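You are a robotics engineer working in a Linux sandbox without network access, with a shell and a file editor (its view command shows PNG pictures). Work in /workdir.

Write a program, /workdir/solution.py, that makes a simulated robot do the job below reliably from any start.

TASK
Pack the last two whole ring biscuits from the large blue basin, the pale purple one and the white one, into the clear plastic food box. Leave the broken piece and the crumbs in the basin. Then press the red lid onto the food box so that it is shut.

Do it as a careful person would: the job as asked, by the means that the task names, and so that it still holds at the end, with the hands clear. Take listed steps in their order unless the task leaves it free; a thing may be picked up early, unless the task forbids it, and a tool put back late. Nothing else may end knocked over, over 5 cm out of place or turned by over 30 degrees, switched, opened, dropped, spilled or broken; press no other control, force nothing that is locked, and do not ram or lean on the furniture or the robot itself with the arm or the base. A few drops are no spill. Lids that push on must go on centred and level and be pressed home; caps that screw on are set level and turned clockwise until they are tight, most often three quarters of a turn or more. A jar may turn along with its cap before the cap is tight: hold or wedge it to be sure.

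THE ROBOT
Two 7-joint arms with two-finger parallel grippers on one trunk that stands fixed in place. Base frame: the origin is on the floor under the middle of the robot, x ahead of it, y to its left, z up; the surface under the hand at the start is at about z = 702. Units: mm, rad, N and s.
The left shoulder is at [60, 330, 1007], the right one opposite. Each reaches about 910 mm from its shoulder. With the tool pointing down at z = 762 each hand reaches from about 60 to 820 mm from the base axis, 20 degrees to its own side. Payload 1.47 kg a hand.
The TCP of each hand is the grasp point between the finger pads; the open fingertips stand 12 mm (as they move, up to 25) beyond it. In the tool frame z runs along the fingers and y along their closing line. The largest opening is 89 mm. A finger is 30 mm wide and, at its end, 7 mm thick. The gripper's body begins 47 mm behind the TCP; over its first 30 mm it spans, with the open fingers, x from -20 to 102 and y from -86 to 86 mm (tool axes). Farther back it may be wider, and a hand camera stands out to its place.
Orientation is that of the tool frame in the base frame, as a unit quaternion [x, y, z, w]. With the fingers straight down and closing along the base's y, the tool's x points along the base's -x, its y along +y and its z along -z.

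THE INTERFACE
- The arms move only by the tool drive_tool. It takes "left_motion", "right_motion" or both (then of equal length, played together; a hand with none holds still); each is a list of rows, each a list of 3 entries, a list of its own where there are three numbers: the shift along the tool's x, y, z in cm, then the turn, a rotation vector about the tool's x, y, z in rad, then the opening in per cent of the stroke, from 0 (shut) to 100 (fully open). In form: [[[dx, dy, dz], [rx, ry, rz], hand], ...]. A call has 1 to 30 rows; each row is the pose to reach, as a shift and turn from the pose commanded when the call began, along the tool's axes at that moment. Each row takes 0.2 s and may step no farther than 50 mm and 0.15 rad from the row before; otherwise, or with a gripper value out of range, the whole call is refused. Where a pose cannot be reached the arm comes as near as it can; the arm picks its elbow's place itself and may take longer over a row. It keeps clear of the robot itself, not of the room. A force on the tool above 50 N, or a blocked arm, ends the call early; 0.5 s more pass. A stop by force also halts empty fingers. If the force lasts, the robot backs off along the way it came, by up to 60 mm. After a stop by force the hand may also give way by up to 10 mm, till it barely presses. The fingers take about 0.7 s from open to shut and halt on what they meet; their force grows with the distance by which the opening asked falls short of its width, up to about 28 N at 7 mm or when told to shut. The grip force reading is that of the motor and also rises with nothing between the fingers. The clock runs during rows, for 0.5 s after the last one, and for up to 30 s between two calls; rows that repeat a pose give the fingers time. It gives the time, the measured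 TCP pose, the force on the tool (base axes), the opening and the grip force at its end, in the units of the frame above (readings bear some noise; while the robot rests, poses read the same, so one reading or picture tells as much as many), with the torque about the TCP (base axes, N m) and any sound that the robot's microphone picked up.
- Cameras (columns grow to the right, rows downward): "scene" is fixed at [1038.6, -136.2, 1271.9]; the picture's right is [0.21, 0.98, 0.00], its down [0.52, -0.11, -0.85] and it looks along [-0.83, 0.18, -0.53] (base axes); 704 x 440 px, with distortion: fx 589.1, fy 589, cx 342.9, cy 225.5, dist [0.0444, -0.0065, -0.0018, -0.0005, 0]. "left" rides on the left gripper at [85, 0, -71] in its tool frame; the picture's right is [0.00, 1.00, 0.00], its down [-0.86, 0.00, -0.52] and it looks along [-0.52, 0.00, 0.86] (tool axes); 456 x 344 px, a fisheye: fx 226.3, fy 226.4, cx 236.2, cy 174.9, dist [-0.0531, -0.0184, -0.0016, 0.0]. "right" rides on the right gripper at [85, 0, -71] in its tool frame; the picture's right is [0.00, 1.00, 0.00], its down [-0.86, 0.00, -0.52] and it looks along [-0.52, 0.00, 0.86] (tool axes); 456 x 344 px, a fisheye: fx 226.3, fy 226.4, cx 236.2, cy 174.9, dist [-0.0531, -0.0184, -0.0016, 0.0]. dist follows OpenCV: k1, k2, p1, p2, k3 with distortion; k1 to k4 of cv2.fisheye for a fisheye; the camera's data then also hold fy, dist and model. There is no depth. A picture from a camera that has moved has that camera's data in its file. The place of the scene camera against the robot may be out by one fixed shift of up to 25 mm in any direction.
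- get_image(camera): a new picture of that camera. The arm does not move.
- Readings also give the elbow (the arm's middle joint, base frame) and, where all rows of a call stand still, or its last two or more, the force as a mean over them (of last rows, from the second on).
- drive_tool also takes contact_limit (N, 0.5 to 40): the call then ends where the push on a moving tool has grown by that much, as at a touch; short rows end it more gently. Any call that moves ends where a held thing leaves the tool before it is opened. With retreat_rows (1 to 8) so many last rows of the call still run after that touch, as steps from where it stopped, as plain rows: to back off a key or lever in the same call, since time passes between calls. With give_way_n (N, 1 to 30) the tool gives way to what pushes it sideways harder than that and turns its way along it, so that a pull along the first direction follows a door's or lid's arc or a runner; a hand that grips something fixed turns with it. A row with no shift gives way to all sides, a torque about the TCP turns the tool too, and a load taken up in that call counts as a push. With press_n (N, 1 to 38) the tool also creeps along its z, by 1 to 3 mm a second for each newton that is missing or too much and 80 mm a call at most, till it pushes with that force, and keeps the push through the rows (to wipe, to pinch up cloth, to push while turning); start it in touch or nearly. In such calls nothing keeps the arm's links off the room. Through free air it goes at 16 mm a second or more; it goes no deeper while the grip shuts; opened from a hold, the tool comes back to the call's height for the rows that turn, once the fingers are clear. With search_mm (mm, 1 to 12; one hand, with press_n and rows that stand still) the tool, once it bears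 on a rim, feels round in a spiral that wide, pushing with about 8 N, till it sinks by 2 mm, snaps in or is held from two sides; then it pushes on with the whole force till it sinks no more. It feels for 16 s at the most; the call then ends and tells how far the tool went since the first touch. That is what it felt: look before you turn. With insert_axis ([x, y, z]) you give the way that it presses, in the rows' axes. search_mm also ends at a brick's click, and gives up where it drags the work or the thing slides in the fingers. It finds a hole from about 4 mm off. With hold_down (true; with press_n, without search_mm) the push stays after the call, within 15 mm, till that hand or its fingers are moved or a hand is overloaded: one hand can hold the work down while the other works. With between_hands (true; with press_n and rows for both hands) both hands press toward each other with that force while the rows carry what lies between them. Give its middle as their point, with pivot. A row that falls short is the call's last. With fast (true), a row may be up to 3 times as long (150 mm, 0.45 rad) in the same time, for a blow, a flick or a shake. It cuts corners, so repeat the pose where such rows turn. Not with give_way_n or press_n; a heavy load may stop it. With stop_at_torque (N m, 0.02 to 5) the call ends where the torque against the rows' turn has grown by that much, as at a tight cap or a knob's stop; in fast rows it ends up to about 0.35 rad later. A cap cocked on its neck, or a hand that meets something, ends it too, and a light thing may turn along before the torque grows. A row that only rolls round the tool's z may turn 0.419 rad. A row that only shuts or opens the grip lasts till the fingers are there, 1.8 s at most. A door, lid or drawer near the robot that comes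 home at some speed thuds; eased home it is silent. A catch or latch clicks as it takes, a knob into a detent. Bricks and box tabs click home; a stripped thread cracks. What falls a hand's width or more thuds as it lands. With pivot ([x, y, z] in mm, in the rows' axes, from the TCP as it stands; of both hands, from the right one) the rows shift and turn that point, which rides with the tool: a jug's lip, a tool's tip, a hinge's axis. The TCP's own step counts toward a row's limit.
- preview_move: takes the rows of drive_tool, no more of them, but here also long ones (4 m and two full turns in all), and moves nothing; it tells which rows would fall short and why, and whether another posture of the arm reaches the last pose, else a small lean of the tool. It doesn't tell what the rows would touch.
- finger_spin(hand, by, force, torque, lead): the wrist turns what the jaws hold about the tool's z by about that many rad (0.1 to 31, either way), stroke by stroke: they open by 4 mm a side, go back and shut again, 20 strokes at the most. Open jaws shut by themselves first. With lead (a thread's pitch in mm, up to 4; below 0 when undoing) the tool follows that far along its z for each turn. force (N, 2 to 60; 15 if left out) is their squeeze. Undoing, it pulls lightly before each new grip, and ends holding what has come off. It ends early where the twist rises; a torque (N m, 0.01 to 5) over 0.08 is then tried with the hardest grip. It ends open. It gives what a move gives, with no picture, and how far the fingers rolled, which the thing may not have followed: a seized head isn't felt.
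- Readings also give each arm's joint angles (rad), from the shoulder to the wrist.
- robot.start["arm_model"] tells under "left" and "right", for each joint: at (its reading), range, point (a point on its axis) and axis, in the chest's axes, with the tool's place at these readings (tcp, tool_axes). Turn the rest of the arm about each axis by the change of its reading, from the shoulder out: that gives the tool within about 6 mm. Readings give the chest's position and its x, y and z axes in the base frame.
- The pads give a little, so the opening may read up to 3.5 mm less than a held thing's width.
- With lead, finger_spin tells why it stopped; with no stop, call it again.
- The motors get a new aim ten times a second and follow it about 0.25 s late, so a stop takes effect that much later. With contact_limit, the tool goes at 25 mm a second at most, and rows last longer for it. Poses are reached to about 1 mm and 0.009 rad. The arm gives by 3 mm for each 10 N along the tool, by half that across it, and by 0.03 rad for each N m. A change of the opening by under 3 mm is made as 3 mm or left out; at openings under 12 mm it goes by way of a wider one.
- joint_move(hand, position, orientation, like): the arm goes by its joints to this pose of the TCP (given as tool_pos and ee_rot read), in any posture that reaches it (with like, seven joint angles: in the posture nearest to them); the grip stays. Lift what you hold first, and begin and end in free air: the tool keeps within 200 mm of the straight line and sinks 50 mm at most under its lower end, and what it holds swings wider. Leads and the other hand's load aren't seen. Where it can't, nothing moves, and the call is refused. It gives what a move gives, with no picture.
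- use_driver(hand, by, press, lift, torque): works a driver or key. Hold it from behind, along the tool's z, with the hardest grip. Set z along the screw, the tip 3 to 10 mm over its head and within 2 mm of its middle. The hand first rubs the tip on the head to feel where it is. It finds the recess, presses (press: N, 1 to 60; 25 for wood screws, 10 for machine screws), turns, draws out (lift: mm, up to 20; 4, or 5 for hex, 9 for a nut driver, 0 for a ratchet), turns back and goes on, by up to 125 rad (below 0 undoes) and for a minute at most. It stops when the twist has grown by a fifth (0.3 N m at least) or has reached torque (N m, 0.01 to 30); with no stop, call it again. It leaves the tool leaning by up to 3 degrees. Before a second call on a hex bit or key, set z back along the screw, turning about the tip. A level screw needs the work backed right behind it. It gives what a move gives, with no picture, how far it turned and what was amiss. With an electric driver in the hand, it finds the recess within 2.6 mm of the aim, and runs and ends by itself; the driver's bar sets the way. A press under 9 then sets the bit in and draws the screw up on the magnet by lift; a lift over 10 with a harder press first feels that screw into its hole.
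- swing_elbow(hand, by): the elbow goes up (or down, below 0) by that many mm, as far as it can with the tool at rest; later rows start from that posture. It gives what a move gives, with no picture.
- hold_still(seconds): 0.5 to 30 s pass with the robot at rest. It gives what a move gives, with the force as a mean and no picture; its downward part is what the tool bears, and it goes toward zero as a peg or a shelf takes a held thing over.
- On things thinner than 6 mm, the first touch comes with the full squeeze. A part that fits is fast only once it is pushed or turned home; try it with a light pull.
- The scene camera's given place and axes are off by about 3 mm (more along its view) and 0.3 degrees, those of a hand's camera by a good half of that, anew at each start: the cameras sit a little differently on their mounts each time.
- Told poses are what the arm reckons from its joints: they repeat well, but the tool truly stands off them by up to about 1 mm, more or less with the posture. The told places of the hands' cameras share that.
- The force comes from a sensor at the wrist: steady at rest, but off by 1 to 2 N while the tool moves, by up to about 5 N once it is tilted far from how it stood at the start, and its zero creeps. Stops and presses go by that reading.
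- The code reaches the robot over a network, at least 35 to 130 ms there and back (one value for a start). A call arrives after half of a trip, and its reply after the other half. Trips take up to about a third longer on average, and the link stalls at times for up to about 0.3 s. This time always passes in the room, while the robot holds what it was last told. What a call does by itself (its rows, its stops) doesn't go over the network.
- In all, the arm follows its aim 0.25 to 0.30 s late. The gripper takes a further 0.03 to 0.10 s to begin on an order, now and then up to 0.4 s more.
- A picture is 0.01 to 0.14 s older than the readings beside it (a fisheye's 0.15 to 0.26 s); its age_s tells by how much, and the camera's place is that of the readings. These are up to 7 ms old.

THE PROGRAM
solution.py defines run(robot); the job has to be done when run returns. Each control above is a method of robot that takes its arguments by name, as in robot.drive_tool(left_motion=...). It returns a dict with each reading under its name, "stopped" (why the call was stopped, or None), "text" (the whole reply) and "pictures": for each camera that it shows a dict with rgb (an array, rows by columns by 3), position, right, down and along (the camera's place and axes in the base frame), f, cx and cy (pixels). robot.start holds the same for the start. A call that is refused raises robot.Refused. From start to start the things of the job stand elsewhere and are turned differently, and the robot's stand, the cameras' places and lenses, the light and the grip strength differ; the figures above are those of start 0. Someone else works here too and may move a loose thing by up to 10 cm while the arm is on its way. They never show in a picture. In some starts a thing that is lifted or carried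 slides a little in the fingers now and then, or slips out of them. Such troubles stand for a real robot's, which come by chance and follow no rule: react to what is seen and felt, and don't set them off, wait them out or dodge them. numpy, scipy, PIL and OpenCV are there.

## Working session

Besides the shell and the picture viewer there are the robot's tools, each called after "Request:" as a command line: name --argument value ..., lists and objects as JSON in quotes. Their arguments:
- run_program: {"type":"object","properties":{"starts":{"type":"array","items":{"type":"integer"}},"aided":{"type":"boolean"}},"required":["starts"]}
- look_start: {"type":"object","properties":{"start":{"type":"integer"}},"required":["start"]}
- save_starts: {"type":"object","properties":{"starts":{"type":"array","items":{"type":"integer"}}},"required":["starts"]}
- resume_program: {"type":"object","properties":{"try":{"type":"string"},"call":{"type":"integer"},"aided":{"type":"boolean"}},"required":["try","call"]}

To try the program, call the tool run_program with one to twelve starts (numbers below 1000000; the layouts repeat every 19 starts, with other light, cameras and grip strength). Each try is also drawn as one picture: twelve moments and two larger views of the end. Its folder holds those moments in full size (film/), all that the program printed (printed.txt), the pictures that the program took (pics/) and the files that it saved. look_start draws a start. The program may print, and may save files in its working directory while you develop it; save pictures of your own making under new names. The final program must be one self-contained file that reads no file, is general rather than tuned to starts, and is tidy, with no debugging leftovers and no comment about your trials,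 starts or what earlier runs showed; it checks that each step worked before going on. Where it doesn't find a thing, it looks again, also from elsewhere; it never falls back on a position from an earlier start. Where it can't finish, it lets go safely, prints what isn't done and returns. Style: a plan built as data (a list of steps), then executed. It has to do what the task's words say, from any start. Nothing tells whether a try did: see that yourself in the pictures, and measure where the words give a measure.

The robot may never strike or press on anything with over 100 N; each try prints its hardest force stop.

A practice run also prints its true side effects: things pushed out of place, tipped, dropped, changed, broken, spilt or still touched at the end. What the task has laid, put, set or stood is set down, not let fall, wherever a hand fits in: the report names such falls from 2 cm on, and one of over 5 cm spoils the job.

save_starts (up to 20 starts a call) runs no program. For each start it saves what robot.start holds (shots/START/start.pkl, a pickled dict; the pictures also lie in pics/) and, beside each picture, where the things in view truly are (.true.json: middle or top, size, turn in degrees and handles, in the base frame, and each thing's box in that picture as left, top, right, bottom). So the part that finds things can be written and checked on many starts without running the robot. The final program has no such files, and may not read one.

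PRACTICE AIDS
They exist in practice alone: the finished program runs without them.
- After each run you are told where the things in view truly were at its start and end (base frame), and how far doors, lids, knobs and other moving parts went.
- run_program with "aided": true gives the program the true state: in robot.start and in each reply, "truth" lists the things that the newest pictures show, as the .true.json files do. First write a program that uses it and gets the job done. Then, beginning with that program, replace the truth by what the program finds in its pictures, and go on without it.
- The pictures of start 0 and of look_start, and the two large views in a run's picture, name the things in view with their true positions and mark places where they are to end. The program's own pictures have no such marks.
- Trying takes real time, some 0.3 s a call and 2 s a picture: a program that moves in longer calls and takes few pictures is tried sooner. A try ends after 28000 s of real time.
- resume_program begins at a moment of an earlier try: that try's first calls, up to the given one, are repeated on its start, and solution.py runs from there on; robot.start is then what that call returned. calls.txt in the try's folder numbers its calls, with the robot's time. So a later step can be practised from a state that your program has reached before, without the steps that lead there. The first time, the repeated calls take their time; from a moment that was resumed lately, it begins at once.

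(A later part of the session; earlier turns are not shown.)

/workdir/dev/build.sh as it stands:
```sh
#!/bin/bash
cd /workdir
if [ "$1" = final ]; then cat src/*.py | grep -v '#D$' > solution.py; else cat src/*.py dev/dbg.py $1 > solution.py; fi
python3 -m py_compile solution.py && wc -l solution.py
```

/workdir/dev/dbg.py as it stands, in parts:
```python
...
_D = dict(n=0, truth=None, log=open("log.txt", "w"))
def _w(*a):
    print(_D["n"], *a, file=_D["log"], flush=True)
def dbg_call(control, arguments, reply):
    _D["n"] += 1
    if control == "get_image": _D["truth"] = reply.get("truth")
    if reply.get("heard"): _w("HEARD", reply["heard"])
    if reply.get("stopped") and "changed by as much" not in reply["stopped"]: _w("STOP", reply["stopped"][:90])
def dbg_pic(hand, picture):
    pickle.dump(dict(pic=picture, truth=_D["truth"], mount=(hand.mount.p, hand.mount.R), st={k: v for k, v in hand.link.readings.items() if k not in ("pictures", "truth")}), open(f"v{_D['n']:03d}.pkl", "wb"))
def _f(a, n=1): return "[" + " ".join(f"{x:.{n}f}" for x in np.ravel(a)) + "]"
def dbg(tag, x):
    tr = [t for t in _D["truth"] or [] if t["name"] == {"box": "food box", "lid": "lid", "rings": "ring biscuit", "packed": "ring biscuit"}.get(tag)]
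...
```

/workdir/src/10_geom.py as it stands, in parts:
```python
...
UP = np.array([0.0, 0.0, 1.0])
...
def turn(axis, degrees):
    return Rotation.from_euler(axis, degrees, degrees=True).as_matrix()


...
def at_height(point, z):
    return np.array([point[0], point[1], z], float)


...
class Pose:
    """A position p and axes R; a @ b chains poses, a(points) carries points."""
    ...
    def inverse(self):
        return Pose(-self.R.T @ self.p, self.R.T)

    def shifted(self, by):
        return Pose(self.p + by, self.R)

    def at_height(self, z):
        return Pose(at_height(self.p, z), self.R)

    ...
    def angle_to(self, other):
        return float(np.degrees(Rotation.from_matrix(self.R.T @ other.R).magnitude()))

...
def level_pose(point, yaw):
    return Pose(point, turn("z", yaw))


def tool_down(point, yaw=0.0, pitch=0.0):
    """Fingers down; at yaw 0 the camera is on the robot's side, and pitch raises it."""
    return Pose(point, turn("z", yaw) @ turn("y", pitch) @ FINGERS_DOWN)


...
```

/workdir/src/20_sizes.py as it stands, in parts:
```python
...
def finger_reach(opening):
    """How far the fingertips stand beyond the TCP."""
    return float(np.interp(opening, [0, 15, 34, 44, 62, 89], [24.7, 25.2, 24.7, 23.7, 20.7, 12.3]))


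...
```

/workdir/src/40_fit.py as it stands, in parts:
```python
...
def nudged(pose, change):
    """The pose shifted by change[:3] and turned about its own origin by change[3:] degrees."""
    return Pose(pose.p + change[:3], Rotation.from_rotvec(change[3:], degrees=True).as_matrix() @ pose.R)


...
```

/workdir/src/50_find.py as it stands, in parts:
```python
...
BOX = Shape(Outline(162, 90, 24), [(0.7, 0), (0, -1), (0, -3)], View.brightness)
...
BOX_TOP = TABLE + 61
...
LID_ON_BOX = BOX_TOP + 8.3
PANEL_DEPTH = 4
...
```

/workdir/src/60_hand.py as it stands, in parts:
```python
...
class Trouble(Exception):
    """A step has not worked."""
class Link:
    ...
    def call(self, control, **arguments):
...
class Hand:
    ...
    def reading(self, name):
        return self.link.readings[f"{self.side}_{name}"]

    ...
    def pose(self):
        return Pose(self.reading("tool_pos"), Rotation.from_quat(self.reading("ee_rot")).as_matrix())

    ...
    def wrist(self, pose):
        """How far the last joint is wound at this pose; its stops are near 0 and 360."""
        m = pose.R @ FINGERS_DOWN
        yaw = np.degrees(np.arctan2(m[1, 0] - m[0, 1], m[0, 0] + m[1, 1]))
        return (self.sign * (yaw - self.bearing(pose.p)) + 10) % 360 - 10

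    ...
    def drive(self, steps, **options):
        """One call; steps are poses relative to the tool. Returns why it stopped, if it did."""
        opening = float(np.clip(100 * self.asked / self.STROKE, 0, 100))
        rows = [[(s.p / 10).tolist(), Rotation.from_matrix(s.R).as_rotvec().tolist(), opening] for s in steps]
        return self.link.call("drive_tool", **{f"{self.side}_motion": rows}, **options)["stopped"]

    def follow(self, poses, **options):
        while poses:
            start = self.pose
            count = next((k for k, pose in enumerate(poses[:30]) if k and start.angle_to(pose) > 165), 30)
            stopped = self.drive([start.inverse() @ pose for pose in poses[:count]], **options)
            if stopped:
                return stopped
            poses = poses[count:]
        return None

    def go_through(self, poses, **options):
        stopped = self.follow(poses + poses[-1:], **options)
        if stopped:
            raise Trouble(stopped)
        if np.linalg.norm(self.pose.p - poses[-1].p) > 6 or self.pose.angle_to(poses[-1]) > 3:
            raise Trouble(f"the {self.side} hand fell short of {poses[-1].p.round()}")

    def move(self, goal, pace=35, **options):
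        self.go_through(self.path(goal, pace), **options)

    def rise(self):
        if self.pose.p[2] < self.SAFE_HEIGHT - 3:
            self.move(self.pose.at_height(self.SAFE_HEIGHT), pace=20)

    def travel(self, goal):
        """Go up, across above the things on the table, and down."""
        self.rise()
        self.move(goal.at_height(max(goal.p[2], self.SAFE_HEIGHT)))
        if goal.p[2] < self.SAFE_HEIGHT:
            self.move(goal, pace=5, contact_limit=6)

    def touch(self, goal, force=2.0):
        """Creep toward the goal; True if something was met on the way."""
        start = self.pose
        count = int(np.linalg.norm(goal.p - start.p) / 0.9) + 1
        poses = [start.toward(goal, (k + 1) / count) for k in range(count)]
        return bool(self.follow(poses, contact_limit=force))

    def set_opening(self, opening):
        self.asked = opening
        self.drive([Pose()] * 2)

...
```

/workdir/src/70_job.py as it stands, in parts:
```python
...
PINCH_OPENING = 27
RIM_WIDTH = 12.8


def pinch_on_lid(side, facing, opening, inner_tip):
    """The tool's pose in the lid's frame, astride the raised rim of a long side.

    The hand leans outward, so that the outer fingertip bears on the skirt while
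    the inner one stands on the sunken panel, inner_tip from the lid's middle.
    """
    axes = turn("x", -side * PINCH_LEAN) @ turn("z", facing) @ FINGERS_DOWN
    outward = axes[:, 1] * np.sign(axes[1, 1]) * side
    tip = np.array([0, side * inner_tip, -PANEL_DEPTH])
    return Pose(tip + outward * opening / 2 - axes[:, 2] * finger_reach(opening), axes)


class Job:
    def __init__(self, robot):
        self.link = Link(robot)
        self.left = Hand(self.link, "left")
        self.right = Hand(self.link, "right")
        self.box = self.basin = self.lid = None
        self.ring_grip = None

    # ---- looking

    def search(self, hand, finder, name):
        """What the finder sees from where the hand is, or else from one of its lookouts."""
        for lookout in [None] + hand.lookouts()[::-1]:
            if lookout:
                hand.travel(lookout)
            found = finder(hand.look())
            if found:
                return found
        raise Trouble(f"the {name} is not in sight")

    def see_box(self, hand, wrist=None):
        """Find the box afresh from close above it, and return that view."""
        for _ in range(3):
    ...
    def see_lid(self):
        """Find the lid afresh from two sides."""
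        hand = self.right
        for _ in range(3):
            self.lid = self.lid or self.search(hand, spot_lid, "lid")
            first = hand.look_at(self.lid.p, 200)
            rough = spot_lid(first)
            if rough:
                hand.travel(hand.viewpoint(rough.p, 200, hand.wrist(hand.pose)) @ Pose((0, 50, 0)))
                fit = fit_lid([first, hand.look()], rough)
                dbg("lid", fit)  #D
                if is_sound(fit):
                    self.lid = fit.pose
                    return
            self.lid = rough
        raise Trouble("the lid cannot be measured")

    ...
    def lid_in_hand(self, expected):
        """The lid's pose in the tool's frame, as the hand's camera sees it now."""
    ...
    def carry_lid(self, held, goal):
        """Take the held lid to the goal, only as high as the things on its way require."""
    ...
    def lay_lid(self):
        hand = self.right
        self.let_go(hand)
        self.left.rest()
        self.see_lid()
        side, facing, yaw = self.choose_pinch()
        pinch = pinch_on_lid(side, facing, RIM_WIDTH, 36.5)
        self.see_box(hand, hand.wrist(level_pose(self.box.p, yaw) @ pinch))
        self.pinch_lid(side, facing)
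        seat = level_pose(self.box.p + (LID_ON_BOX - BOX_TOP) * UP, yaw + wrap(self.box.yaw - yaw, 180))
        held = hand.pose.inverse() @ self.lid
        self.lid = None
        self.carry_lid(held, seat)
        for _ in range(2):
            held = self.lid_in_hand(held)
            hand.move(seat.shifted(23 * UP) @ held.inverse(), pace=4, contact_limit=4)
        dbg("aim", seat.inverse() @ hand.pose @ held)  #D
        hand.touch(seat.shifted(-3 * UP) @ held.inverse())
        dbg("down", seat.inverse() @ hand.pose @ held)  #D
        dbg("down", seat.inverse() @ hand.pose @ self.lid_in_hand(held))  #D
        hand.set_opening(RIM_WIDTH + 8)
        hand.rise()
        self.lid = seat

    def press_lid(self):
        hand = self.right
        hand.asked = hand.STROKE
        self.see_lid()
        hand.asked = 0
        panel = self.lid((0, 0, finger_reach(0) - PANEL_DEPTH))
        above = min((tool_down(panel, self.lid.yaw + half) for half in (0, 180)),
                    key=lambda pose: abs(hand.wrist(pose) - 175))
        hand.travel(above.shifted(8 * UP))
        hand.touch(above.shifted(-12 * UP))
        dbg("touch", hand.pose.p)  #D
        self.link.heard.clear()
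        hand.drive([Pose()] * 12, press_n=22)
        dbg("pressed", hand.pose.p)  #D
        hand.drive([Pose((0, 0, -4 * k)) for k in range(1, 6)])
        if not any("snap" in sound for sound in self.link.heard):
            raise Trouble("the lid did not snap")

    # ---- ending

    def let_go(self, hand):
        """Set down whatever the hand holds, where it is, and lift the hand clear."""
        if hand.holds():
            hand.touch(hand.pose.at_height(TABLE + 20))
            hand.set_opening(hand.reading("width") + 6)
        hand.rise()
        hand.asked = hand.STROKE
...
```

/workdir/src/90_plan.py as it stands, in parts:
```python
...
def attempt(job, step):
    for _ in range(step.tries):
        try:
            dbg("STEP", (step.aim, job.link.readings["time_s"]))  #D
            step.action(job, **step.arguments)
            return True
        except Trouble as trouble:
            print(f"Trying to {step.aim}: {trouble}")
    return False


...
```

```bash
cd /workdir && cat > dev/x_press.py <<'EOF'

def tr(job, name="lid"):
    r = job.link.call("get_image", camera="scene")
    t = {t["name"]: t for t in r["truth"]}
    return " ".join(f"{n} {t[n]}" for n in ("lid",) if n in t)

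def run(robot):
    robot.start.setdefault("arm_model", {"left": {"point": [[60,330,1007]]}, "right": {"point": [[60,-330,1007]]}})
    job = Job(robot)
    hand = job.right
    hand.asked = 0
    seat = level_pose((432, 98, LID_ON_BOX), -6)
    above = tool_down(seat((0, 0, finger_reach(0) - PANEL_DEPTH)), seat.yaw)
    hand.travel(above.shifted(8 * UP))
    hand.touch(above.shifted(-12 * UP))
    dbg(f"touch", hand.pose.p)
    job.link.call("hold_still", seconds=6)
    hand.drive([Pose((0, 0, -2 * k)) for k in range(1, 4)])
    hand.touch(above.shifted(-12 * UP))
    dbg(f"touch", hand.pose.p)
    for k in range(16):
        hand.drive([Pose((0, 0, .5))])
        dbg("pressed", (hand.pose.p, hand.reading("contact_force")))
    _w(tr(job))
    hand.drive([Pose((0, 0, -4 * k)) for k in range(1, 7)])
    _w(tr(job))
    hand.rise()
EOF
dev/build.sh dev/x_press.py
```

```text
1041 solution.py
```

Request:
resume_program --try "010_start6" --call 123 --aided true

```text
start 6: the program ran to its end; ended at 253 s after 26 calls; force stops 0; side effects: none; picture: runs/015_start6/film.png
truly, at the start (base frame, mm): ring biscuit middle [595.0, 260.0, 712.0], turned -90.0 degrees; food box middle [432.0, 98.0, 732.0], turned -6.0 degrees; ring biscuit middle [535.0, 250.0, 711.0], turned -90.0 degrees; large serving basin middle [550.0, 260.0, 743.0], turned -90.0 degrees; icing crumb middle [486.0, 310.0, 708.0], turned -92.0 degrees; icing crumb middle [502.0, 310.0, 708.0], turned -93.0 degrees; broken biscuit middle [498.0, 292.0, 709.0], turned -92.0 degrees; icing crumb middle [495.0, 265.0, 707.0], turned -92.0 degrees; lid middle [550.0, -130.0, 720.0], turned -90.0 degrees; taped biscuit carton middle [856.0, 261.0, 822.0], turned -88.0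 degrees
truly, at the end (base frame, mm): food box middle [432.0, 98.0, 732.0], turned -6.0 degrees; lid middle [432.0, 98.0, 763.0], turned -6.0 degrees; icing crumb middle [495.0, 265.0, 707.0], turned -92.0 degrees; large serving basin middle [550.0, 260.0, 743.0], turned -90.0 degrees; broken biscuit middle [498.0, 292.0, 709.0], turned -92.0 degrees; icing crumb middle [486.0, 310.0, 708.0], turned -92.0 degrees; icing crumb middle [502.0, 310.0, 708.0], turned -93.0 degrees
```

```bash
cd /workdir && d=$(ls -d runs/* | tail -1); cat $d/log.txt | sed "s/'name': 'lid', //; s/'size': .170.0, 98.0, 17.0., //"; tail -5 $d/printed.txt
```

```text
3 touch [432.3 97.7 791.5]
5 HEARD snap
6 touch [431.9 98.2 791.7]
7 pressed [431.9 98.2 791.7] [-0.2 0.1 0.4]
8 pressed [431.9 98.2 791.6] [-0.3 -0.6 2.6]
9 pressed [431.9 98.2 791.6] [-0.1 -0.3 2.8]
10 pressed [431.9 98.3 791.5] [-0.7 -1.0 4.5]
11 pressed [431.9 98.3 791.5] [-0.7 -1.1 4.7]
12 pressed [432.0 98.4 791.5] [-0.9 -1.9 6.5]
13 pressed [432.0 98.5 791.5] [-0.9 -1.8 6.4]
14 pressed [432.0 98.5 791.4] [-0.7 -0.8 7.5]
15 pressed [432.1 98.5 791.4] [-0.6 -0.7 7.6]
16 pressed [432.1 98.5 791.4] [-1.2 -1.5 9.5]
17 pressed [432.1 98.6 791.4] [-1.0 -1.4 9.3]
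18 pressed [432.2 98.7 791.3] [-1.5 -2.5 11.2]
19 pressed [432.2 98.7 791.3] [-1.3 -2.2 11.0]
20 pressed [432.3 98.8 791.2] [-1.8 -3.1 12.9]
21 pressed [432.3 98.9 791.2] [-1.8 -2.8 12.6]
22 pressed [432.3 99.0 791.2] [-1.0 -3.5 14.4]
23 lid {'centre': [433.0, 99.0, 763.0], 'yaw': -6.0, 'tilt': 0, 'foot_top_z': [754.0, 771.0]}
25 lid {'centre': [432.0, 98.0, 763.0], 'yaw': -6.0, 'tilt': 0, 'foot_top_z': [754.0, 771.0]}
```

```bash
cd /workdir && cat > dev/x_seat.py <<'EOF'

def tr(job, name="lid"):
    r = job.link.call("get_image", camera="scene")
    t = {t["name"]: t for t in r["truth"]}
    return " ".join(f"{n} {_f(t[n]['centre'],0)} y{t[n]['yaw']} t{t[n]['tilt']}" for n in ("lid", "food box") if n in t)

def run(robot):
    robot.start.setdefault("arm_model", {"left": {"point": [[60,330,1007]]}, "right": {"point": [[60,-330,1007]]}})
    job = Job(robot)
    hand = job.right
    hand.asked = 0
    hand.mount = nudged(Pose(), np.array([-0.1, 2.9, 0.4, -0.19, 0.01, 0.01]))
    job.box = level_pose((432.4, 98.3, 763), -6.2)
    held = hand.pose.inverse() @ level_pose((432.9, 98.8, 792.2), -6.4)
    seat = job.box.at_height(LID_ON_BOX)
    for n, (dx, dy, dyaw) in enumerate(OFFSETS):
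        aim = seat @ level_pose((dx, dy, 0), dyaw)
        hand.move(aim.shifted(23 * UP) @ held.inverse(), pace=4, contact_limit=4)
        hand.touch(aim.shifted(2 * UP) @ held.inverse())
        dbg(f"== {dx} {dy} {dyaw} down", seat.inverse() @ hand.pose @ held)
        _w(tr(job), _f(hand.reading("contact_force")), _f(hand.reading("wrist_torque"), 2))
        hand.move(hand.pose.at_height((aim.shifted(23 * UP) @ held.inverse()).p[2]), pace=4)
OFFSETS = [(0, 0, 0), (0, 1, 0), (0, -1, 0), (1, 0, 0), (-1, 0, 0), (0,0,1), (0,0,-1), (0, -2, 0), (0, 2, 0), (2, 0, 0), (-2, 0, 0), (3.5, 0, 0), (-3.5, 0, 0), (0, 0, 0)]
EOF
dev/build.sh dev/x_seat.py
```

```text
1037 solution.py
```

Request:
resume_program --try "010_start6" --call 118 --aided true

```text
start 6: the program ran to its end; ended at 308 s after 56 calls; force stops 0; side effects: food box/cap is still touched; picture: runs/016_start6/film.png
truly, at the start (base frame, mm): ring biscuit middle [595.0, 260.0, 712.0], turned -90.0 degrees; food box middle [432.0, 98.0, 732.0], turned -6.0 degrees; ring biscuit middle [535.0, 250.0, 711.0], turned -90.0 degrees; large serving basin middle [550.0, 260.0, 743.0], turned -90.0 degrees; icing crumb middle [486.0, 310.0, 708.0], turned -92.0 degrees; icing crumb middle [502.0, 310.0, 708.0], turned -93.0 degrees; broken biscuit middle [498.0, 292.0, 709.0], turned -92.0 degrees; icing crumb middle [495.0, 265.0, 707.0], turned -92.0 degrees; lid middle [550.0, -130.0, 720.0], turned -90.0 degrees; taped biscuit carton middle [856.0, 261.0, 822.0], turned -88.0 degrees
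truly, at the end (base frame, mm): food box middle [432.0, 97.0, 732.0], turned -6.0 degrees; lid middle [432.0, 98.0, 789.0], turned -6.0 degrees; icing crumb middle [495.0, 265.0, 707.0], turned -92.0 degrees; large serving basin middle [550.0, 260.0, 743.0], turned -90.0 degrees; broken biscuit middle [498.0, 292.0, 709.0], turned -92.0 degrees; icing crumb middle [486.0, 310.0, 708.0], turned -92.0 degrees; icing crumb middle [502.0, 310.0, 708.0], turned -93.0 degrees
```

```bash
cd /workdir && d=$(ls -d runs/* | tail -1); cat $d/log.txt | paste - - | cut -c1-220; tail -5 $d/printed.txt
```

```text
2 == 0 0 0 down [-0.1 0.5 1.7] yaw 0.3 tilt 0.1 	3 lid [432 98 765] y-6.0 t0 food box [432 98 732] y-6.0 t0 [-0.2 -0.2 0.3] [-0.03 -0.05 0.00]
6 == 0 1 0 down [0.5 0.9 8.5] yaw -0.2 tilt 0.1 	7 lid [433 99 772] y-6.0 t0 food box [432 98 732] y-6.0 t0 [-0.2 0.2 0.7] [-0.09 -0.04 0.00]
10 == 0 -1 0 down [0.7 -0.8 2.5] yaw -0.1 tilt 0.2 	11 lid [433 97 766] y-6.0 t1 food box [432 97 732] y-6.0 t0 [0.2 0.1 0.2] [-0.06 0.03 0.02]
14 == 1 0 0 down [0.7 0.4 8.7] yaw 0.0 tilt 0.2 	15 lid [433 98 772] y-6.0 t1 food box [432 97 732] y-6.0 t0 [-0.3 0.2 0.7] [-0.07 -0.04 0.00]
18 == -1 0 0 down [-0.9 -0.1 8.7] yaw 0.0 tilt 0.1 	19 lid [431 98 772] y-6.0 t1 food box [432 97 732] y-6.0 t0 [-0.3 0.1 0.7] [-0.06 -0.05 0.00]
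22 == 0 0 1 down [0.1 0.1 8.7] yaw 1.1 tilt 0.1 	23 lid [432 98 772] y-5.0 t1 food box [432 97 732] y-6.0 t0 [0.0 0.2 0.5] [-0.03 -0.05 0.02]
26 == 0 0 -1 down [0.1 0.5 8.6] yaw -0.9 tilt 0.1 	27 lid [432 98 772] y-7.0 t1 food box [432 97 732] y-6.0 t0 [0.0 0.0 0.5] [-0.06 -0.02 -0.01]
30 == 0 -2 0 down [-0.5 -2.1 5.9] yaw 0.0 tilt 0.1 	31 lid [432 96 771] y-6.0 t3 food box [432 97 732] y-6.0 t0 [0.1 -0.1 0.0] [-0.03 -0.01 0.00]
34 == 0 2 0 down [-0.2 2.0 8.6] yaw 0.0 tilt 0.1 	35 lid [432 100 773] y-6.0 t3 food box [432 97 732] y-6.0 t0 [-0.1 0.2 0.6] [-0.06 -0.03 -0.01]
38 == 2 0 0 down [2.1 -0.2 16.8] yaw 0.0 tilt 0.1 	39 lid [434 98 782] y-6.0 t3 food box [432 97 733] y-6.0 t0 [0.0 -0.1 1.0] [-0.03 0.05 0.01]
42 == -2 0 0 down [-1.9 0.2 16.4] yaw -0.0 tilt 0.4 	43 lid [430 98 782] y-6.0 t4 food box [432 97 732] y-6.0 t0 [-0.4 0.0 0.8] [-0.04 -0.10 0.00]
46 == 3.5 0 0 down [3.2 0.5 16.3] yaw -0.1 tilt 0.2 	47 lid [436 98 782] y-6.0 t4 food box [432 97 732] y-6.0 t0 [0.3 0.0 1.0] [0.00 0.08 0.00]
50 == -3.5 0 0 down [-3.0 0.0 16.4] yaw 0.1 tilt 0.5 	51 lid [429 99 782] y-6.0 t4 food box [432 97 732] y-6.0 t0 [-0.2 0.0 1.2] [0.01 -0.09 0.01]
54 == 0 0 0 down [-0.3 0.2 8.6] yaw -0.1 tilt 0.2 	55 lid [432 98 774] y-6.0 t4 food box [432 97 732] y-6.0 t0 [-0.2 0.0 0.9] [-0.05 -0.06 0.00]
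```

```bash
cd /workdir && cat > dev/x_seat.py <<'EOF'

def tr(job, name="lid"):
    r = job.link.call("get_image", camera="scene")
    t = {t["name"]: t for t in r["truth"]}
    job.tb = t["food box"]
    return " ".join(f"{n[:3]} {_f(t[n]['centre'],0)} y{t[n]['yaw']} t{t[n]['tilt']}" for n in ("lid", "food box") if n in t)

def ajar(side, angle, beyond, above):
    hinge = np.array([0, -side * BOX.outline.half[1], BOX_TOP - LID_ON_BOX])
    return Pose(hinge + (0, -side * beyond, above), turn("x", side * angle)) @ Pose(-hinge)

def run(robot):
    robot.start.setdefault("arm_model", {"left": {"point": [[60,330,1007]]}, "right": {"point": [[60,-330,1007]]}})
    job = Job(robot)
    hand = job.right
    hand.asked = 0
    hand.mount = nudged(Pose(), np.array([-0.1, 2.9, 0.4, -0.19, 0.01, 0.01]))
    job.box = level_pose((432.4, 98.3, 763), -6.2)
    held = hand.pose.inverse() @ level_pose((432.9, 98.8, 792.2), -6.4)
    seat = job.box.at_height(LID_ON_BOX + 2)
    side = -1
    for n, (dx, dy, dyaw) in enumerate(OFFSETS):
        held = job.lid_in_hand(held)
        aim = seat @ level_pose((dx, dy, 0), dyaw)
        at = lambda *a: aim @ ajar(side, *a) @ held.inverse()
        hand.move(at(ANG, 5, 18), pace=4, contact_limit=4)
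        res = [hand.touch(at(ANG, 5, 3), 1.5)]
        if not res[-1]: res.append(hand.touch(at(ANG, -3, 3), 2.5))
        mid = tr(job)
        if not res[-1]: res.append(hand.touch(at(0, -3, 2)))
        if not res[-1]: res.append(hand.touch(at(0, -3, -3)))
        down = hand.pose @ held
        dbg(f"== {dx} {dy} {dyaw} {res} down", seat.inverse() @ down)
        _w("   ", mid, "->", tr(job), _f(hand.reading("contact_force")))
        if down.p[2] < seat.p[2] + 3:
            seat = level_pose(at_height(down((0, 0.5, 0)), seat.p[2]), down.yaw)
        else:
            seat = level_pose(at_height(job.tb["centre"], seat.p[2]), job.tb["yaw"])
        hand.move(hand.pose.at_height((aim.shifted(25 * UP) @ held.inverse()).p[2]), pace=4)
ANG = 12
OFFSETS = [(0, 0, 0), (0, 2, 0), (0, -2, 0), (1, 0, 0), (-1, 0, 0), (0,0,1.2), (0,0,-1.2), (2, 0, 0), (-2, 0, 0)]
EOF
dev/build.sh dev/x_seat.py
```

```text
1055 solution.py
```

Request:
resume_program --try "010_start6" --call 118 --aided true

```text
start 6: the program ran to its end; ended at 333 s after 77 calls; force stops 0; side effects: food box/cap is still touched; picture: runs/017_start6/film.png
truly, at the start (base frame, mm): ring biscuit middle [595.0, 260.0, 712.0], turned -90.0 degrees; food box middle [432.0, 98.0, 732.0], turned -6.0 degrees; ring biscuit middle [535.0, 250.0, 711.0], turned -90.0 degrees; large serving basin middle [550.0, 260.0, 743.0], turned -90.0 degrees; icing crumb middle [486.0, 310.0, 708.0], turned -92.0 degrees; icing crumb middle [502.0, 310.0, 708.0], turned -93.0 degrees; broken biscuit middle [498.0, 292.0, 709.0], turned -92.0 degrees; icing crumb middle [495.0, 265.0, 707.0], turned -92.0 degrees; lid middle [550.0, -130.0, 720.0], turned -90.0 degrees; taped biscuit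 carton middle [856.0, 261.0, 822.0], turned -88.0 degrees
truly, at the end (base frame, mm): food box middle [428.0, 63.0, 733.0], turned -6.0 degrees; lid middle [425.0, 69.0, 781.0], turned -6.0 degrees; icing crumb middle [495.0, 265.0, 707.0], turned -92.0 degrees; large serving basin middle [550.0, 260.0, 743.0], turned -90.0 degrees; broken biscuit middle [498.0, 292.0, 709.0], turned -92.0 degrees; icing crumb middle [486.0, 310.0, 708.0], turned -92.0 degrees; icing crumb middle [502.0, 310.0, 708.0], turned -93.0 degrees
```

```bash
cd /workdir && d=$(ls -d runs/* | tail -1); cat $d/log.txt | cut -c1-220; tail -5 $d/printed.txt
```

```text
2 lid [432.7 99.0 794.6] yaw -6.3 tilt 0.5 s0.99 v0.70  | T [432 98 784] -6 t0
7 == 0 0 0 [False, False, True] down [0.0 -1.6 7.4] yaw -0.2 tilt 4.6 
8     lid [433 96 775] y-6.0 t11 foo [432 94 732] y-6.0 t0 -> lid [432 95 770] y-6.0 t4 foo [432 94 732] y-7.0 t0 [-0.2 -0.2 0.9]
11 lid [432.0 97.2 794.8] yaw -6.3 tilt 3.8 s0.99 v0.71  | T [432 96 784] -6 t4
16 == 0 2 0 [False, False, True] down [0.5 -0.2 6.0] yaw -0.1 tilt 3.4 
17     lid [432 94 775] y-7.0 t12 foo [432 92 732] y-7.0 t0 -> lid [432 93 769] y-7.0 t3 foo [431 92 732] y-7.0 t0 [-0.1 0.1 0.4]
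20 lid [431.6 94.1 795.9] yaw -7.0 tilt 3.2 s1.00 v0.71  | T [432 93 785] -7 t3
25 == 0 -2 0 [False, False, True] down [0.1 -3.3 6.7] yaw 0.1 tilt 4.7 
26     lid [431 87 776] y-7.0 t12 foo [430 85 732] y-7.0 t0 -> lid [431 87 770] y-7.0 t4 foo [430 85 732] y-7.0 t0 [-0.3 0.2 0.7]
29 lid [430.6 88.7 795.5] yaw -6.9 tilt 3.9 s1.00 v0.71  | T [430 87 785] -7 t4
34 == 1 0 0 [False, False, True] down [1.2 -1.0 7.5] yaw 0.1 tilt 4.4 
35     lid [430 82 775] y-7.0 t11 foo [430 80 732] y-7.0 t0 -> lid [431 82 770] y-7.0 t4 foo [430 80 732] y-7.0 t0 [-0.2 -0.2 1.0]
38 lid [430.4 83.8 794.7] yaw -6.9 tilt 3.7 s1.00 v0.71  | T [430 82 784] -7 t3
43 == -1 0 0 [False, False, True] down [-0.7 -0.8 7.2] yaw 0.0 tilt 4.3 
44     lid [429 77 775] y-7.0 t11 foo [429 75 732] y-7.0 t0 -> lid [429 78 770] y-7.0 t4 foo [428 75 733] y-7.0 t0 [-0.2 0.1 1.3]
47 lid [428.2 79.7 795.3] yaw -7.0 tilt 3.7 s1.00 v0.70  | T [428 78 784] -7 t3
52 == 0 0 1.2 [False, False, True] down [0.2 -1.0 7.7] yaw 1.2 tilt 4.6 
53     lid [427 72 775] y-5.0 t12 foo [427 70 732] y-5.0 t0 -> lid [428 72 770] y-6.0 t4 foo [427 69 732] y-5.0 t0 [-0.2 -0.3 1.1]
56 lid [427.6 73.5 794.2] yaw -5.6 tilt 4.6 s1.00 v0.71  | T [427 72 783] -6 t4
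61 == 0 0 -1.2 [False, False, True] down [-0.4 -0.9 7.5] yaw -1.1 tilt 4.9 
62     lid [427 66 775] y-6.0 t11 foo [427 64 732] y-6.0 t0 -> lid [426 67 770] y-6.0 t4 foo [426 63 732] y-6.0 t0 [-0.1 -0.1 0.7]
65 lid [426.5 67.5 794.4] yaw -6.2 tilt 4.6 s0.98 v0.71  | T [426 66 784] -6 t4
68 == 2 0 0 [True] down [1.3 8.3 19.7] yaw -0.0 tilt 11.9 
69     lid [428 68 783] y-6.0 t11 foo [426 63 732] y-6.0 t0 -> lid [428 68 783] y-6.0 t11 foo [426 63 732] y-6.0 t0 [0.0 0.1 -0.3]
72 lid [429.2 70.9 789.8] yaw -6.2 tilt 12.0 s0.98 v0.71  | T [429 68 779] -6 t11
75 == -2 0 0 [True] down [-1.9 7.7 21.5] yaw 0.2 tilt 11.9 
76     lid [425 68 784] y-6.0 t11 foo [427 63 732] y-6.0 t0 -> lid [425 68 784] y-6.0 t11 foo [427 63 732] y-6.0 t0 [-0.1 -0.2 0.6]
```

```bash
cd /workdir && python3 - <<'EOF'
p='dev/x_seat.py'; s=open(p).read()
s=s.replace("BOX_TOP - LID_ON_BOX])","-17])")
s=s.replace("at(ANG, -3, 3)","at(ANG, -2, 3)").replace("at(0, -3, 2)","at(0, -4.5, 2)").replace("at(0, -3, -3)","at(0, -4.5, -3)")
s=s.replace("(2, 0, 0), (-2, 0, 0)]","(1.4, 0, 0), (-1.4, 0, 0)]")
open(p,'w').write(s)
EOF
dev/build.sh dev/x_seat.py
```

```text
1055 solution.py
```

Request:
resume_program --try "010_start6" --call 118 --aided true

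```text
start 6: the program ran to its end; ended at 358 s after 83 calls; force stops 0; side effects: food box/cap is still touched; picture: runs/018_start6/film.png
truly, at the start (base frame, mm): ring biscuit middle [595.0, 260.0, 712.0], turned -90.0 degrees; food box middle [432.0, 98.0, 732.0], turned -6.0 degrees; ring biscuit middle [535.0, 250.0, 711.0], turned -90.0 degrees; large serving basin middle [550.0, 260.0, 743.0], turned -90.0 degrees; icing crumb middle [486.0, 310.0, 708.0], turned -92.0 degrees; icing crumb middle [502.0, 310.0, 708.0], turned -93.0 degrees; broken biscuit middle [498.0, 292.0, 709.0], turned -92.0 degrees; icing crumb middle [495.0, 265.0, 707.0], turned -92.0 degrees; lid middle [550.0, -130.0, 720.0], turned -90.0 degrees; taped biscuit carton middle [856.0, 261.0, 822.0], turned -88.0 degrees
truly, at the end (base frame, mm): food box middle [429.0, 68.0, 732.0], turned -4.0 degrees; lid middle [430.0, 68.0, 787.0], turned -5.0 degrees; icing crumb middle [495.0, 265.0, 707.0], turned -92.0 degrees; large serving basin middle [550.0, 260.0, 743.0], turned -90.0 degrees; icing crumb middle [486.0, 310.0, 708.0], turned -92.0 degrees; broken biscuit middle [498.0, 292.0, 709.0], turned -92.0 degrees; icing crumb middle [502.0, 310.0, 708.0], turned -93.0 degrees
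```

```bash
cd /workdir && d=$(ls -d runs/* | tail -1); cat $d/log.txt | grep -v "^[0-9]* lid" | cut -c1-220; tail -5 $d/printed.txt
```

```text
7 == 0 0 0 [False, False, True] down [0.4 -1.6 7.1] yaw -0.1 tilt 4.7 
8     lid [432 99 775] y-6.0 t12 foo [432 97 732] y-6.0 t0 -> lid [432 95 770] y-6.0 t4 foo [433 95 732] y-6.0 t0 [0.0 -0.3 1.4]
17 == 0 2 0 [False, False, False, True] down [-0.1 -2.6 0.1] yaw -0.2 tilt 0.2 
18     lid [433 96 775] y-6.0 t12 foo [433 94 732] y-6.0 t0 -> lid [432 92 763] y-6.0 t1 foo [433 93 732] y-6.0 t0 [0.0 0.3 1.2]
27 == 0 -2 0 [False, False, False, True] down [0.0 -6.7 0.2] yaw 0.2 tilt 0.2 
28     lid [432 90 776] y-6.0 t12 foo [432 88 732] y-6.0 t0 -> lid [432 85 763] y-6.0 t1 foo [432 85 732] y-6.0 t0 [0.1 0.2 0.8]
37 == 1 0 0 [False, False, False, True] down [1.3 -4.5 0.1] yaw -0.2 tilt 0.2 
38     lid [433 87 775] y-6.0 t11 foo [432 85 732] y-6.0 t0 -> lid [433 82 763] y-6.0 t1 foo [433 81 732] y-6.0 t0 [-0.1 -0.1 1.2]
44 == -1 0 0 [True] down [-1.0 9.7 20.6] yaw 0.2 tilt 11.9 
45     lid [433 89 784] y-6.0 t11 foo [433 81 732] y-6.0 t0 -> lid [433 89 784] y-6.0 t11 foo [433 81 732] y-6.0 t0 [-0.2 -0.4 0.1]
54 == 0 0 1.2 [False, False, False, True] down [0.0 -4.2 1.1] yaw 1.3 tilt 0.1 
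55     lid [433 81 775] y-5.0 t11 foo [433 79 732] y-5.0 t0 -> lid [432 76 763] y-4.0 t1 foo [432 76 732] y-4.0 t0 [0.3 0.0 1.1]
64 == 0 0 -1.2 [False, False, False, True] down [-0.1 -3.7 0.3] yaw -1.1 tilt 0.2 
65     lid [433 77 775] y-6.0 t12 foo [432 75 732] y-5.0 t0 -> lid [432 73 763] y-5.0 t1 foo [432 72 732] y-5.0 t0 [-0.4 -0.2 1.0]
71 == 1.4 0 0 [True] down [1.4 9.5 19.3] yaw 0.1 tilt 11.9 
72     lid [434 80 783] y-5.0 t11 foo [432 73 732] y-5.0 t0 -> lid [434 80 783] y-5.0 t11 foo [432 73 732] y-5.0 t0 [0.2 0.0 0.1]
81 == -1.4 0 0 [False, False, False, True] down [-1.9 -4.9 1.0] yaw 0.3 tilt 0.1 
82     lid [431 73 775] y-5.0 t11 foo [431 71 732] y-5.0 t0 -> lid [430 68 764] y-5.0 t1 foo [430 68 733] y-5.0 t0 [0.0 0.1 0.9]
```

```bash
cd /workdir && python3 - <<'EOF'
p='src/60_hand.py'; s=open(p).read()
old=s[s.index("    def follow("):s.index("    def go_through(")]
new='''    def follow(self, poses, **options):
        start = self.pose
        while poses:
            count = next((k for k, pose in enumerate(poses[:30]) if k and start.angle_to(pose) > 165), 30)
            leg, poses = poses[:count], poses[count:]
            stopped = self.drive([start.inverse() @ pose for pose in leg], **options)
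            if stopped:
                return stopped
            start = leg[-1]
        return None

'''
s=s.replace(old,new); open(p,'w').write(s)
EOF
cat > dev/x_seat.py <<'EOF'

def tr(job, name="lid"):
    r = job.link.call("get_image", camera="scene")
    t = {t["name"]: t for t in r["truth"]}
    job.tb = t["food box"]
    return " ".join(f"{n[:3]} {_f(t[n]['centre'],0)} y{t[n]['yaw']} t{t[n]['tilt']}" for n in ("lid", "food box") if n in t)

HOOKING = [  # rows, along, across, height, end dip, side dip
    (0, 5, 5, 28, 4, 0),
    (7, 5, 5, 18, 4, 0),
    (6, -4, 5, 18, 4, 0),
    (6, -5, 5, 14, 0, 3),
    (2, -3.6, 5, 14, 0, 3),
    (6, -3.6, 5, 11, 0, 10),
    (5, -3.6, -2, 11, 0, 10),
    (3, -3.6, -3, 8, 0, 7),
    (2, -2.4, -3.4, 7, 0, 6),
    (2, -4.8, -3.8, 6, 0, 5),
    (2, -2.4, -4.2, 5, 0, 4),
    (2, -4.8, -4.6, 4, 0, 3),
    (2, -2.4, -5.0, 3, 0, 2),
    (2, -3.6, -5.0, 2, 0, 0),
    (7, -3.6, -5.0, -4, 0, 0),
]

def hooking_way(side):
    table = np.array(HOOKING, float)
    ends = np.cumsum(table[:, 0])
    poses = []
    for row in range(int(ends[-1]) + 1):
        along, across, height, end_dip, side_dip = (np.interp(row, ends, column) for column in table.T[1:])
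        poses.append(Pose((along, -side * across, height - 17), turn("y", end_dip) @ turn("x", side * side_dip)) @ Pose(17 * UP))
    return poses

def run(robot):
    robot.start.setdefault("arm_model", {"left": {"point": [[60,330,1007]]}, "right": {"point": [[60,-330,1007]]}})
    job = Job(robot)
    hand = job.right
    hand.asked = 0
    hand.mount = nudged(Pose(), np.array([-0.1, 2.9, 0.4, -0.19, 0.01, 0.01]))
    job.box = level_pose((432.4, 98.3, 763), -6.2)
    held = hand.pose.inverse() @ level_pose((432.9, 98.8, 792.2), -6.4)
    seat = job.box.at_height(LID_ON_BOX + 2)
    side = -1
    for n, (dx, dy, dyaw) in enumerate(OFFSETS):
        held = job.lid_in_hand(held)
        aim = seat @ level_pose((dx, dy, 0), dyaw)
        way = [aim @ p @ held.inverse() for p in hooking_way(side)]
        hand.move(way[0], pace=4, contact_limit=4)
        res = hand.follow(way[1:], contact_limit=2)
        down = hand.pose @ held
        dbg(f"== {dx} {dy} {dyaw} {str(res)[:18]} down", aim.inverse() @ down)
        _w("   ", tr(job), _f(hand.reading("contact_force")))
        if down.p[2] < seat.p[2] + 3:
            seat = level_pose(at_height(down((0, 0.5, 0)), seat.p[2]), down.yaw)
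        else:
            seat = level_pose(at_height(job.tb["centre"], seat.p[2]), job.tb["yaw"])
        hand.move(hand.pose.at_height((aim.shifted(28 * UP) @ held.inverse()).p[2]), pace=4)
OFFSETS = [(0, 0, 0), (2, 2, 0), (-2, 2, 0.7), (2, -2, -0.7), (-2, -2, 0), (3,3,1.2), (1,3,-1.2), (1.4, 1, 0), (-1.4, 1, 0)]
EOF
dev/build.sh dev/x_seat.py
```

```text
1074 solution.py
```

Request:
resume_program --try "010_start6" --call 118 --aided true

```text
start 6: the program ran to its end; ended at 365 s after 63 calls; force stops 0; side effects: food box/cap is still touched; picture: runs/019_start6/film.png
truly, at the start (base frame, mm): ring biscuit middle [595.0, 260.0, 712.0], turned -90.0 degrees; food box middle [432.0, 98.0, 732.0], turned -6.0 degrees; ring biscuit middle [535.0, 250.0, 711.0], turned -90.0 degrees; large serving basin middle [550.0, 260.0, 743.0], turned -90.0 degrees; icing crumb middle [486.0, 310.0, 708.0], turned -92.0 degrees; icing crumb middle [502.0, 310.0, 708.0], turned -93.0 degrees; broken biscuit middle [498.0, 292.0, 709.0], turned -92.0 degrees; icing crumb middle [495.0, 265.0, 707.0], turned -92.0 degrees; lid middle [550.0, -130.0, 720.0], turned -90.0 degrees; taped biscuit carton middle [856.0, 261.0, 822.0], turned -88.0 degrees
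truly, at the end (base frame, mm): food box middle [401.0, 69.0, 732.0], turned -5.0 degrees; lid middle [402.0, 69.0, 791.0], turned -5.0 degrees; icing crumb middle [495.0, 265.0, 707.0], turned -92.0 degrees; large serving basin middle [550.0, 260.0, 743.0], turned -90.0 degrees; icing crumb middle [486.0, 310.0, 708.0], turned -92.0 degrees; icing crumb middle [502.0, 310.0, 708.0], turned -93.0 degrees; broken biscuit middle [498.0, 292.0, 709.0], turned -92.0 degrees
```

```bash
cd /workdir && d=$(ls -d runs/* | tail -1); cat $d/log.txt | grep -v "^[0-9]* lid" | cut -c1-220; tail -5 $d/printed.txt
```

```text
5 == 0 0 0 stopped in row 22  down [-3.9 -4.7 0.9] yaw 0.2 tilt 0.4 
6     lid [428 93 763] y-6.0 t1 foo [428 93 732] y-6.0 t0 [0.0 0.3 0.6]
12 == 2 2 0 stopped in row 22  down [-3.4 -5.1 0.7] yaw -0.2 tilt 0.4 
13     lid [426 91 763] y-6.0 t1 foo [426 91 732] y-6.0 t0 [0.2 -0.2 1.0]
19 == -2 2 0.7 stopped in row 21  down [-4.3 -4.9 0.3] yaw 0.2 tilt 0.2 
20     lid [420 89 763] y-5.0 t1 foo [420 89 732] y-5.0 t0 [0.0 0.0 0.8]
26 == 2 -2 -0.7 stopped in row 22  down [-3.2 -4.9 0.3] yaw -0.0 tilt 0.3 
27     lid [418 82 763] y-6.0 t1 foo [418 83 732] y-6.0 t0 [-0.1 0.1 0.9]
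33 == -2 -2 0 stopped in row 21  down [-3.1 -4.3 0.1] yaw -0.2 tilt 0.1 
34     lid [412 78 763] y-6.0 t1 foo [413 78 732] y-6.0 t0 [-0.1 -0.2 0.9]
40 == 3 3 1.2 stopped in row 23  down [-3.9 -4.5 0.6] yaw 0.2 tilt 0.2 
41     lid [411 77 763] y-5.0 t1 foo [411 77 732] y-5.0 t0 [0.0 0.1 0.7]
47 == 1 3 -1.2 stopped in row 22  down [-3.7 -5.1 0.3] yaw -0.1 tilt 0.4 
48     lid [409 75 763] y-6.0 t0 foo [409 75 732] y-6.0 t0 [0.1 0.0 0.9]
54 == 1.4 1 0 stopped in row 22  down [-3.2 -4.8 0.4] yaw 0.0 tilt 0.2 
55     lid [406 72 763] y-6.0 t1 foo [406 72 732] y-6.0 t0 [-0.2 0.1 0.8]
61 == -1.4 1 0 stopped in row 22  down [-3.8 -4.5 -0.4] yaw 0.3 tilt 0.3 
62     lid [401 70 763] y-5.0 t0 foo [401 69 732] y-5.0 t0 [0.0 -0.2 0.6]
```

```bash
cd /workdir && python3 - <<'EOF'
p='src/70_job.py'; s=open(p).read()
s=s.replace('''RIM_WIDTH = 12.8

''','''RIM_WIDTH = 12.8
SKIRT_DEPTH = 17

# The lid fits too closely to be lowered straight on. One end tab, and then the far
# side's skirt, are hooked over the box to draw it into line before the lid is levelled.
HOOKING = [
    # rows, along, across, height, dip of the end, dip of the side
    (0, 5.0, 5.0, 28, 4, 0),
    (7, 5.0, 5.0, 18, 4, 0),
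    (6, -4.0, 5.0, 18, 4, 0),
    (6, -5.0, 5.0, 14, 0, 3),
    (2, -3.6, 5.0, 14, 0, 3),
    (6, -3.6, 5.0, 11, 0, 10),
    (5, -3.6, -2.0, 11, 0, 10),
    (3, -3.6, -3.0, 8, 0, 7),
    (2, -2.4, -3.4, 7, 0, 6),
    (2, -4.8, -3.8, 6, 0, 5),
    (2, -2.4, -4.2, 5, 0, 4),
    (2, -4.8, -4.6, 4, 0, 3),
    (2, -2.4, -5.0, 3, 0, 2),
    (2, -3.6, -5.0, 2, 0, 0),
    (9, -3.6, -5.0, -6, 0, 0),
]


def hooking_way(side):
    """The lid's poses relative to its seat while it is hooked on, held by that side."""
    table = np.array(HOOKING, float)
    ends = np.cumsum(table[:, 0])
    poses = []
    for row in range(int(ends[-1]) + 1):
        along, across, height, end_dip, side_dip = (np.interp(row, ends, column) for column in table.T[1:])
        skirt = Pose((along, -side * across, height - SKIRT_DEPTH), turn("y", end_dip) @ turn("x", side * side_dip))
        poses.append(skirt @ Pose(SKIRT_DEPTH * UP))
    return poses

''')
old=s[s.index("        self.carry_lid(held, seat)"):s.index("    # ---- ending")]
new='''        self.carry_lid(held, seat)
        way = [seat.shifted(2 * UP) @ pose for pose in hooking_way(side)]
        for _ in range(2):
            held = self.lid_in_hand(held)
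            hand.move(way[0] @ held.inverse(), pace=4, contact_limit=4)
        touched = hand.follow([pose @ held.inverse() for pose in way[1:]], contact_limit=2)
        dbg("down", seat.inverse() @ hand.pose @ held)  #D
        laid = hand.pose @ self.lid_in_hand(held)
        hand.set_opening(RIM_WIDTH + 8)
        hand.rise()
        self.lid = laid

    def press_lid(self):
        hand = self.right
        hand.asked = hand.STROKE
        self.see_lid()
        hand.asked = 0
        panel = self.lid((0, 0, finger_reach(0) - PANEL_DEPTH))
        above = min((tool_down(panel, self.lid.yaw + half) for half in (0, 180)),
                    key=lambda pose: abs(hand.wrist(pose) - 175))
        hand.travel(above.shifted(8 * UP))
        self.link.heard.clear()
        hand.touch(above.shifted(-12 * UP))
        dbg("touch", hand.pose.p)  #D
        hand.drive([Pose()] * 15, press_n=26)
        dbg("pressed", hand.pose.p)  #D
        hand.drive([Pose((0, 0, -4 * k)) for k in range(1, 6)])
        if not any("snap" in sound for sound in self.link.heard):
            raise Trouble("the lid did not snap")

'''
s=s.replace(old,new)
s=s.replace("hand.wrist(hand.pose)) @ Pose((0, 50, 0)))","hand.wrist(hand.pose)).shifted((0, -50, 0)))")
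open(p,'w').write(s)
p='dev/dbg.py'; s=open(p).read()
s=s.replace('''    if control == "get_image": _D["truth"] = reply.get("truth")
''','''    if control == "get_image":
        _D["truth"] = reply.get("truth")
        for t in _D["truth"] or []:
            key = (t["name"], tuple(t["size"])); old = _D.setdefault(key, t)
            if np.linalg.norm(np.subtract(t["centre"], old["centre"])) > 3.5:
                _w("MOVED", t["name"], _f(old["centre"], 0), old["yaw"], "->", _f(t["centre"], 0), t["yaw"], "t", t["tilt"]); _D[key] = t
''')
open(p,'w').write(s)
p='src/90_plan.py'; s=open(p).read()
s=s.replace('''            print(f"Trying to {step.aim}: {trouble}")
''','''            print(f"Trying to {step.aim}: {trouble}")
            dbg("TROUBLE", str(trouble))  #D
''')
open(p,'w').write(s)
EOF
cat > dev/s.sh <<'EOF'
#!/bin/bash
# summary of the last N runs
for d in $(ls -d /workdir/runs/* | tail -$1); do echo "== $(basename $d)"; grep -E "${2:-TROUBLE|STOP|HEARD}" $d/log.txt | cut -c1-${3:-170}; tail -2 $d/printed.txt | grep -v -E "^Done|^Trying" | cut -c1-200; done
EOF
chmod +x dev/s.sh; dev/build.sh
```

```text
1055 solution.py
```

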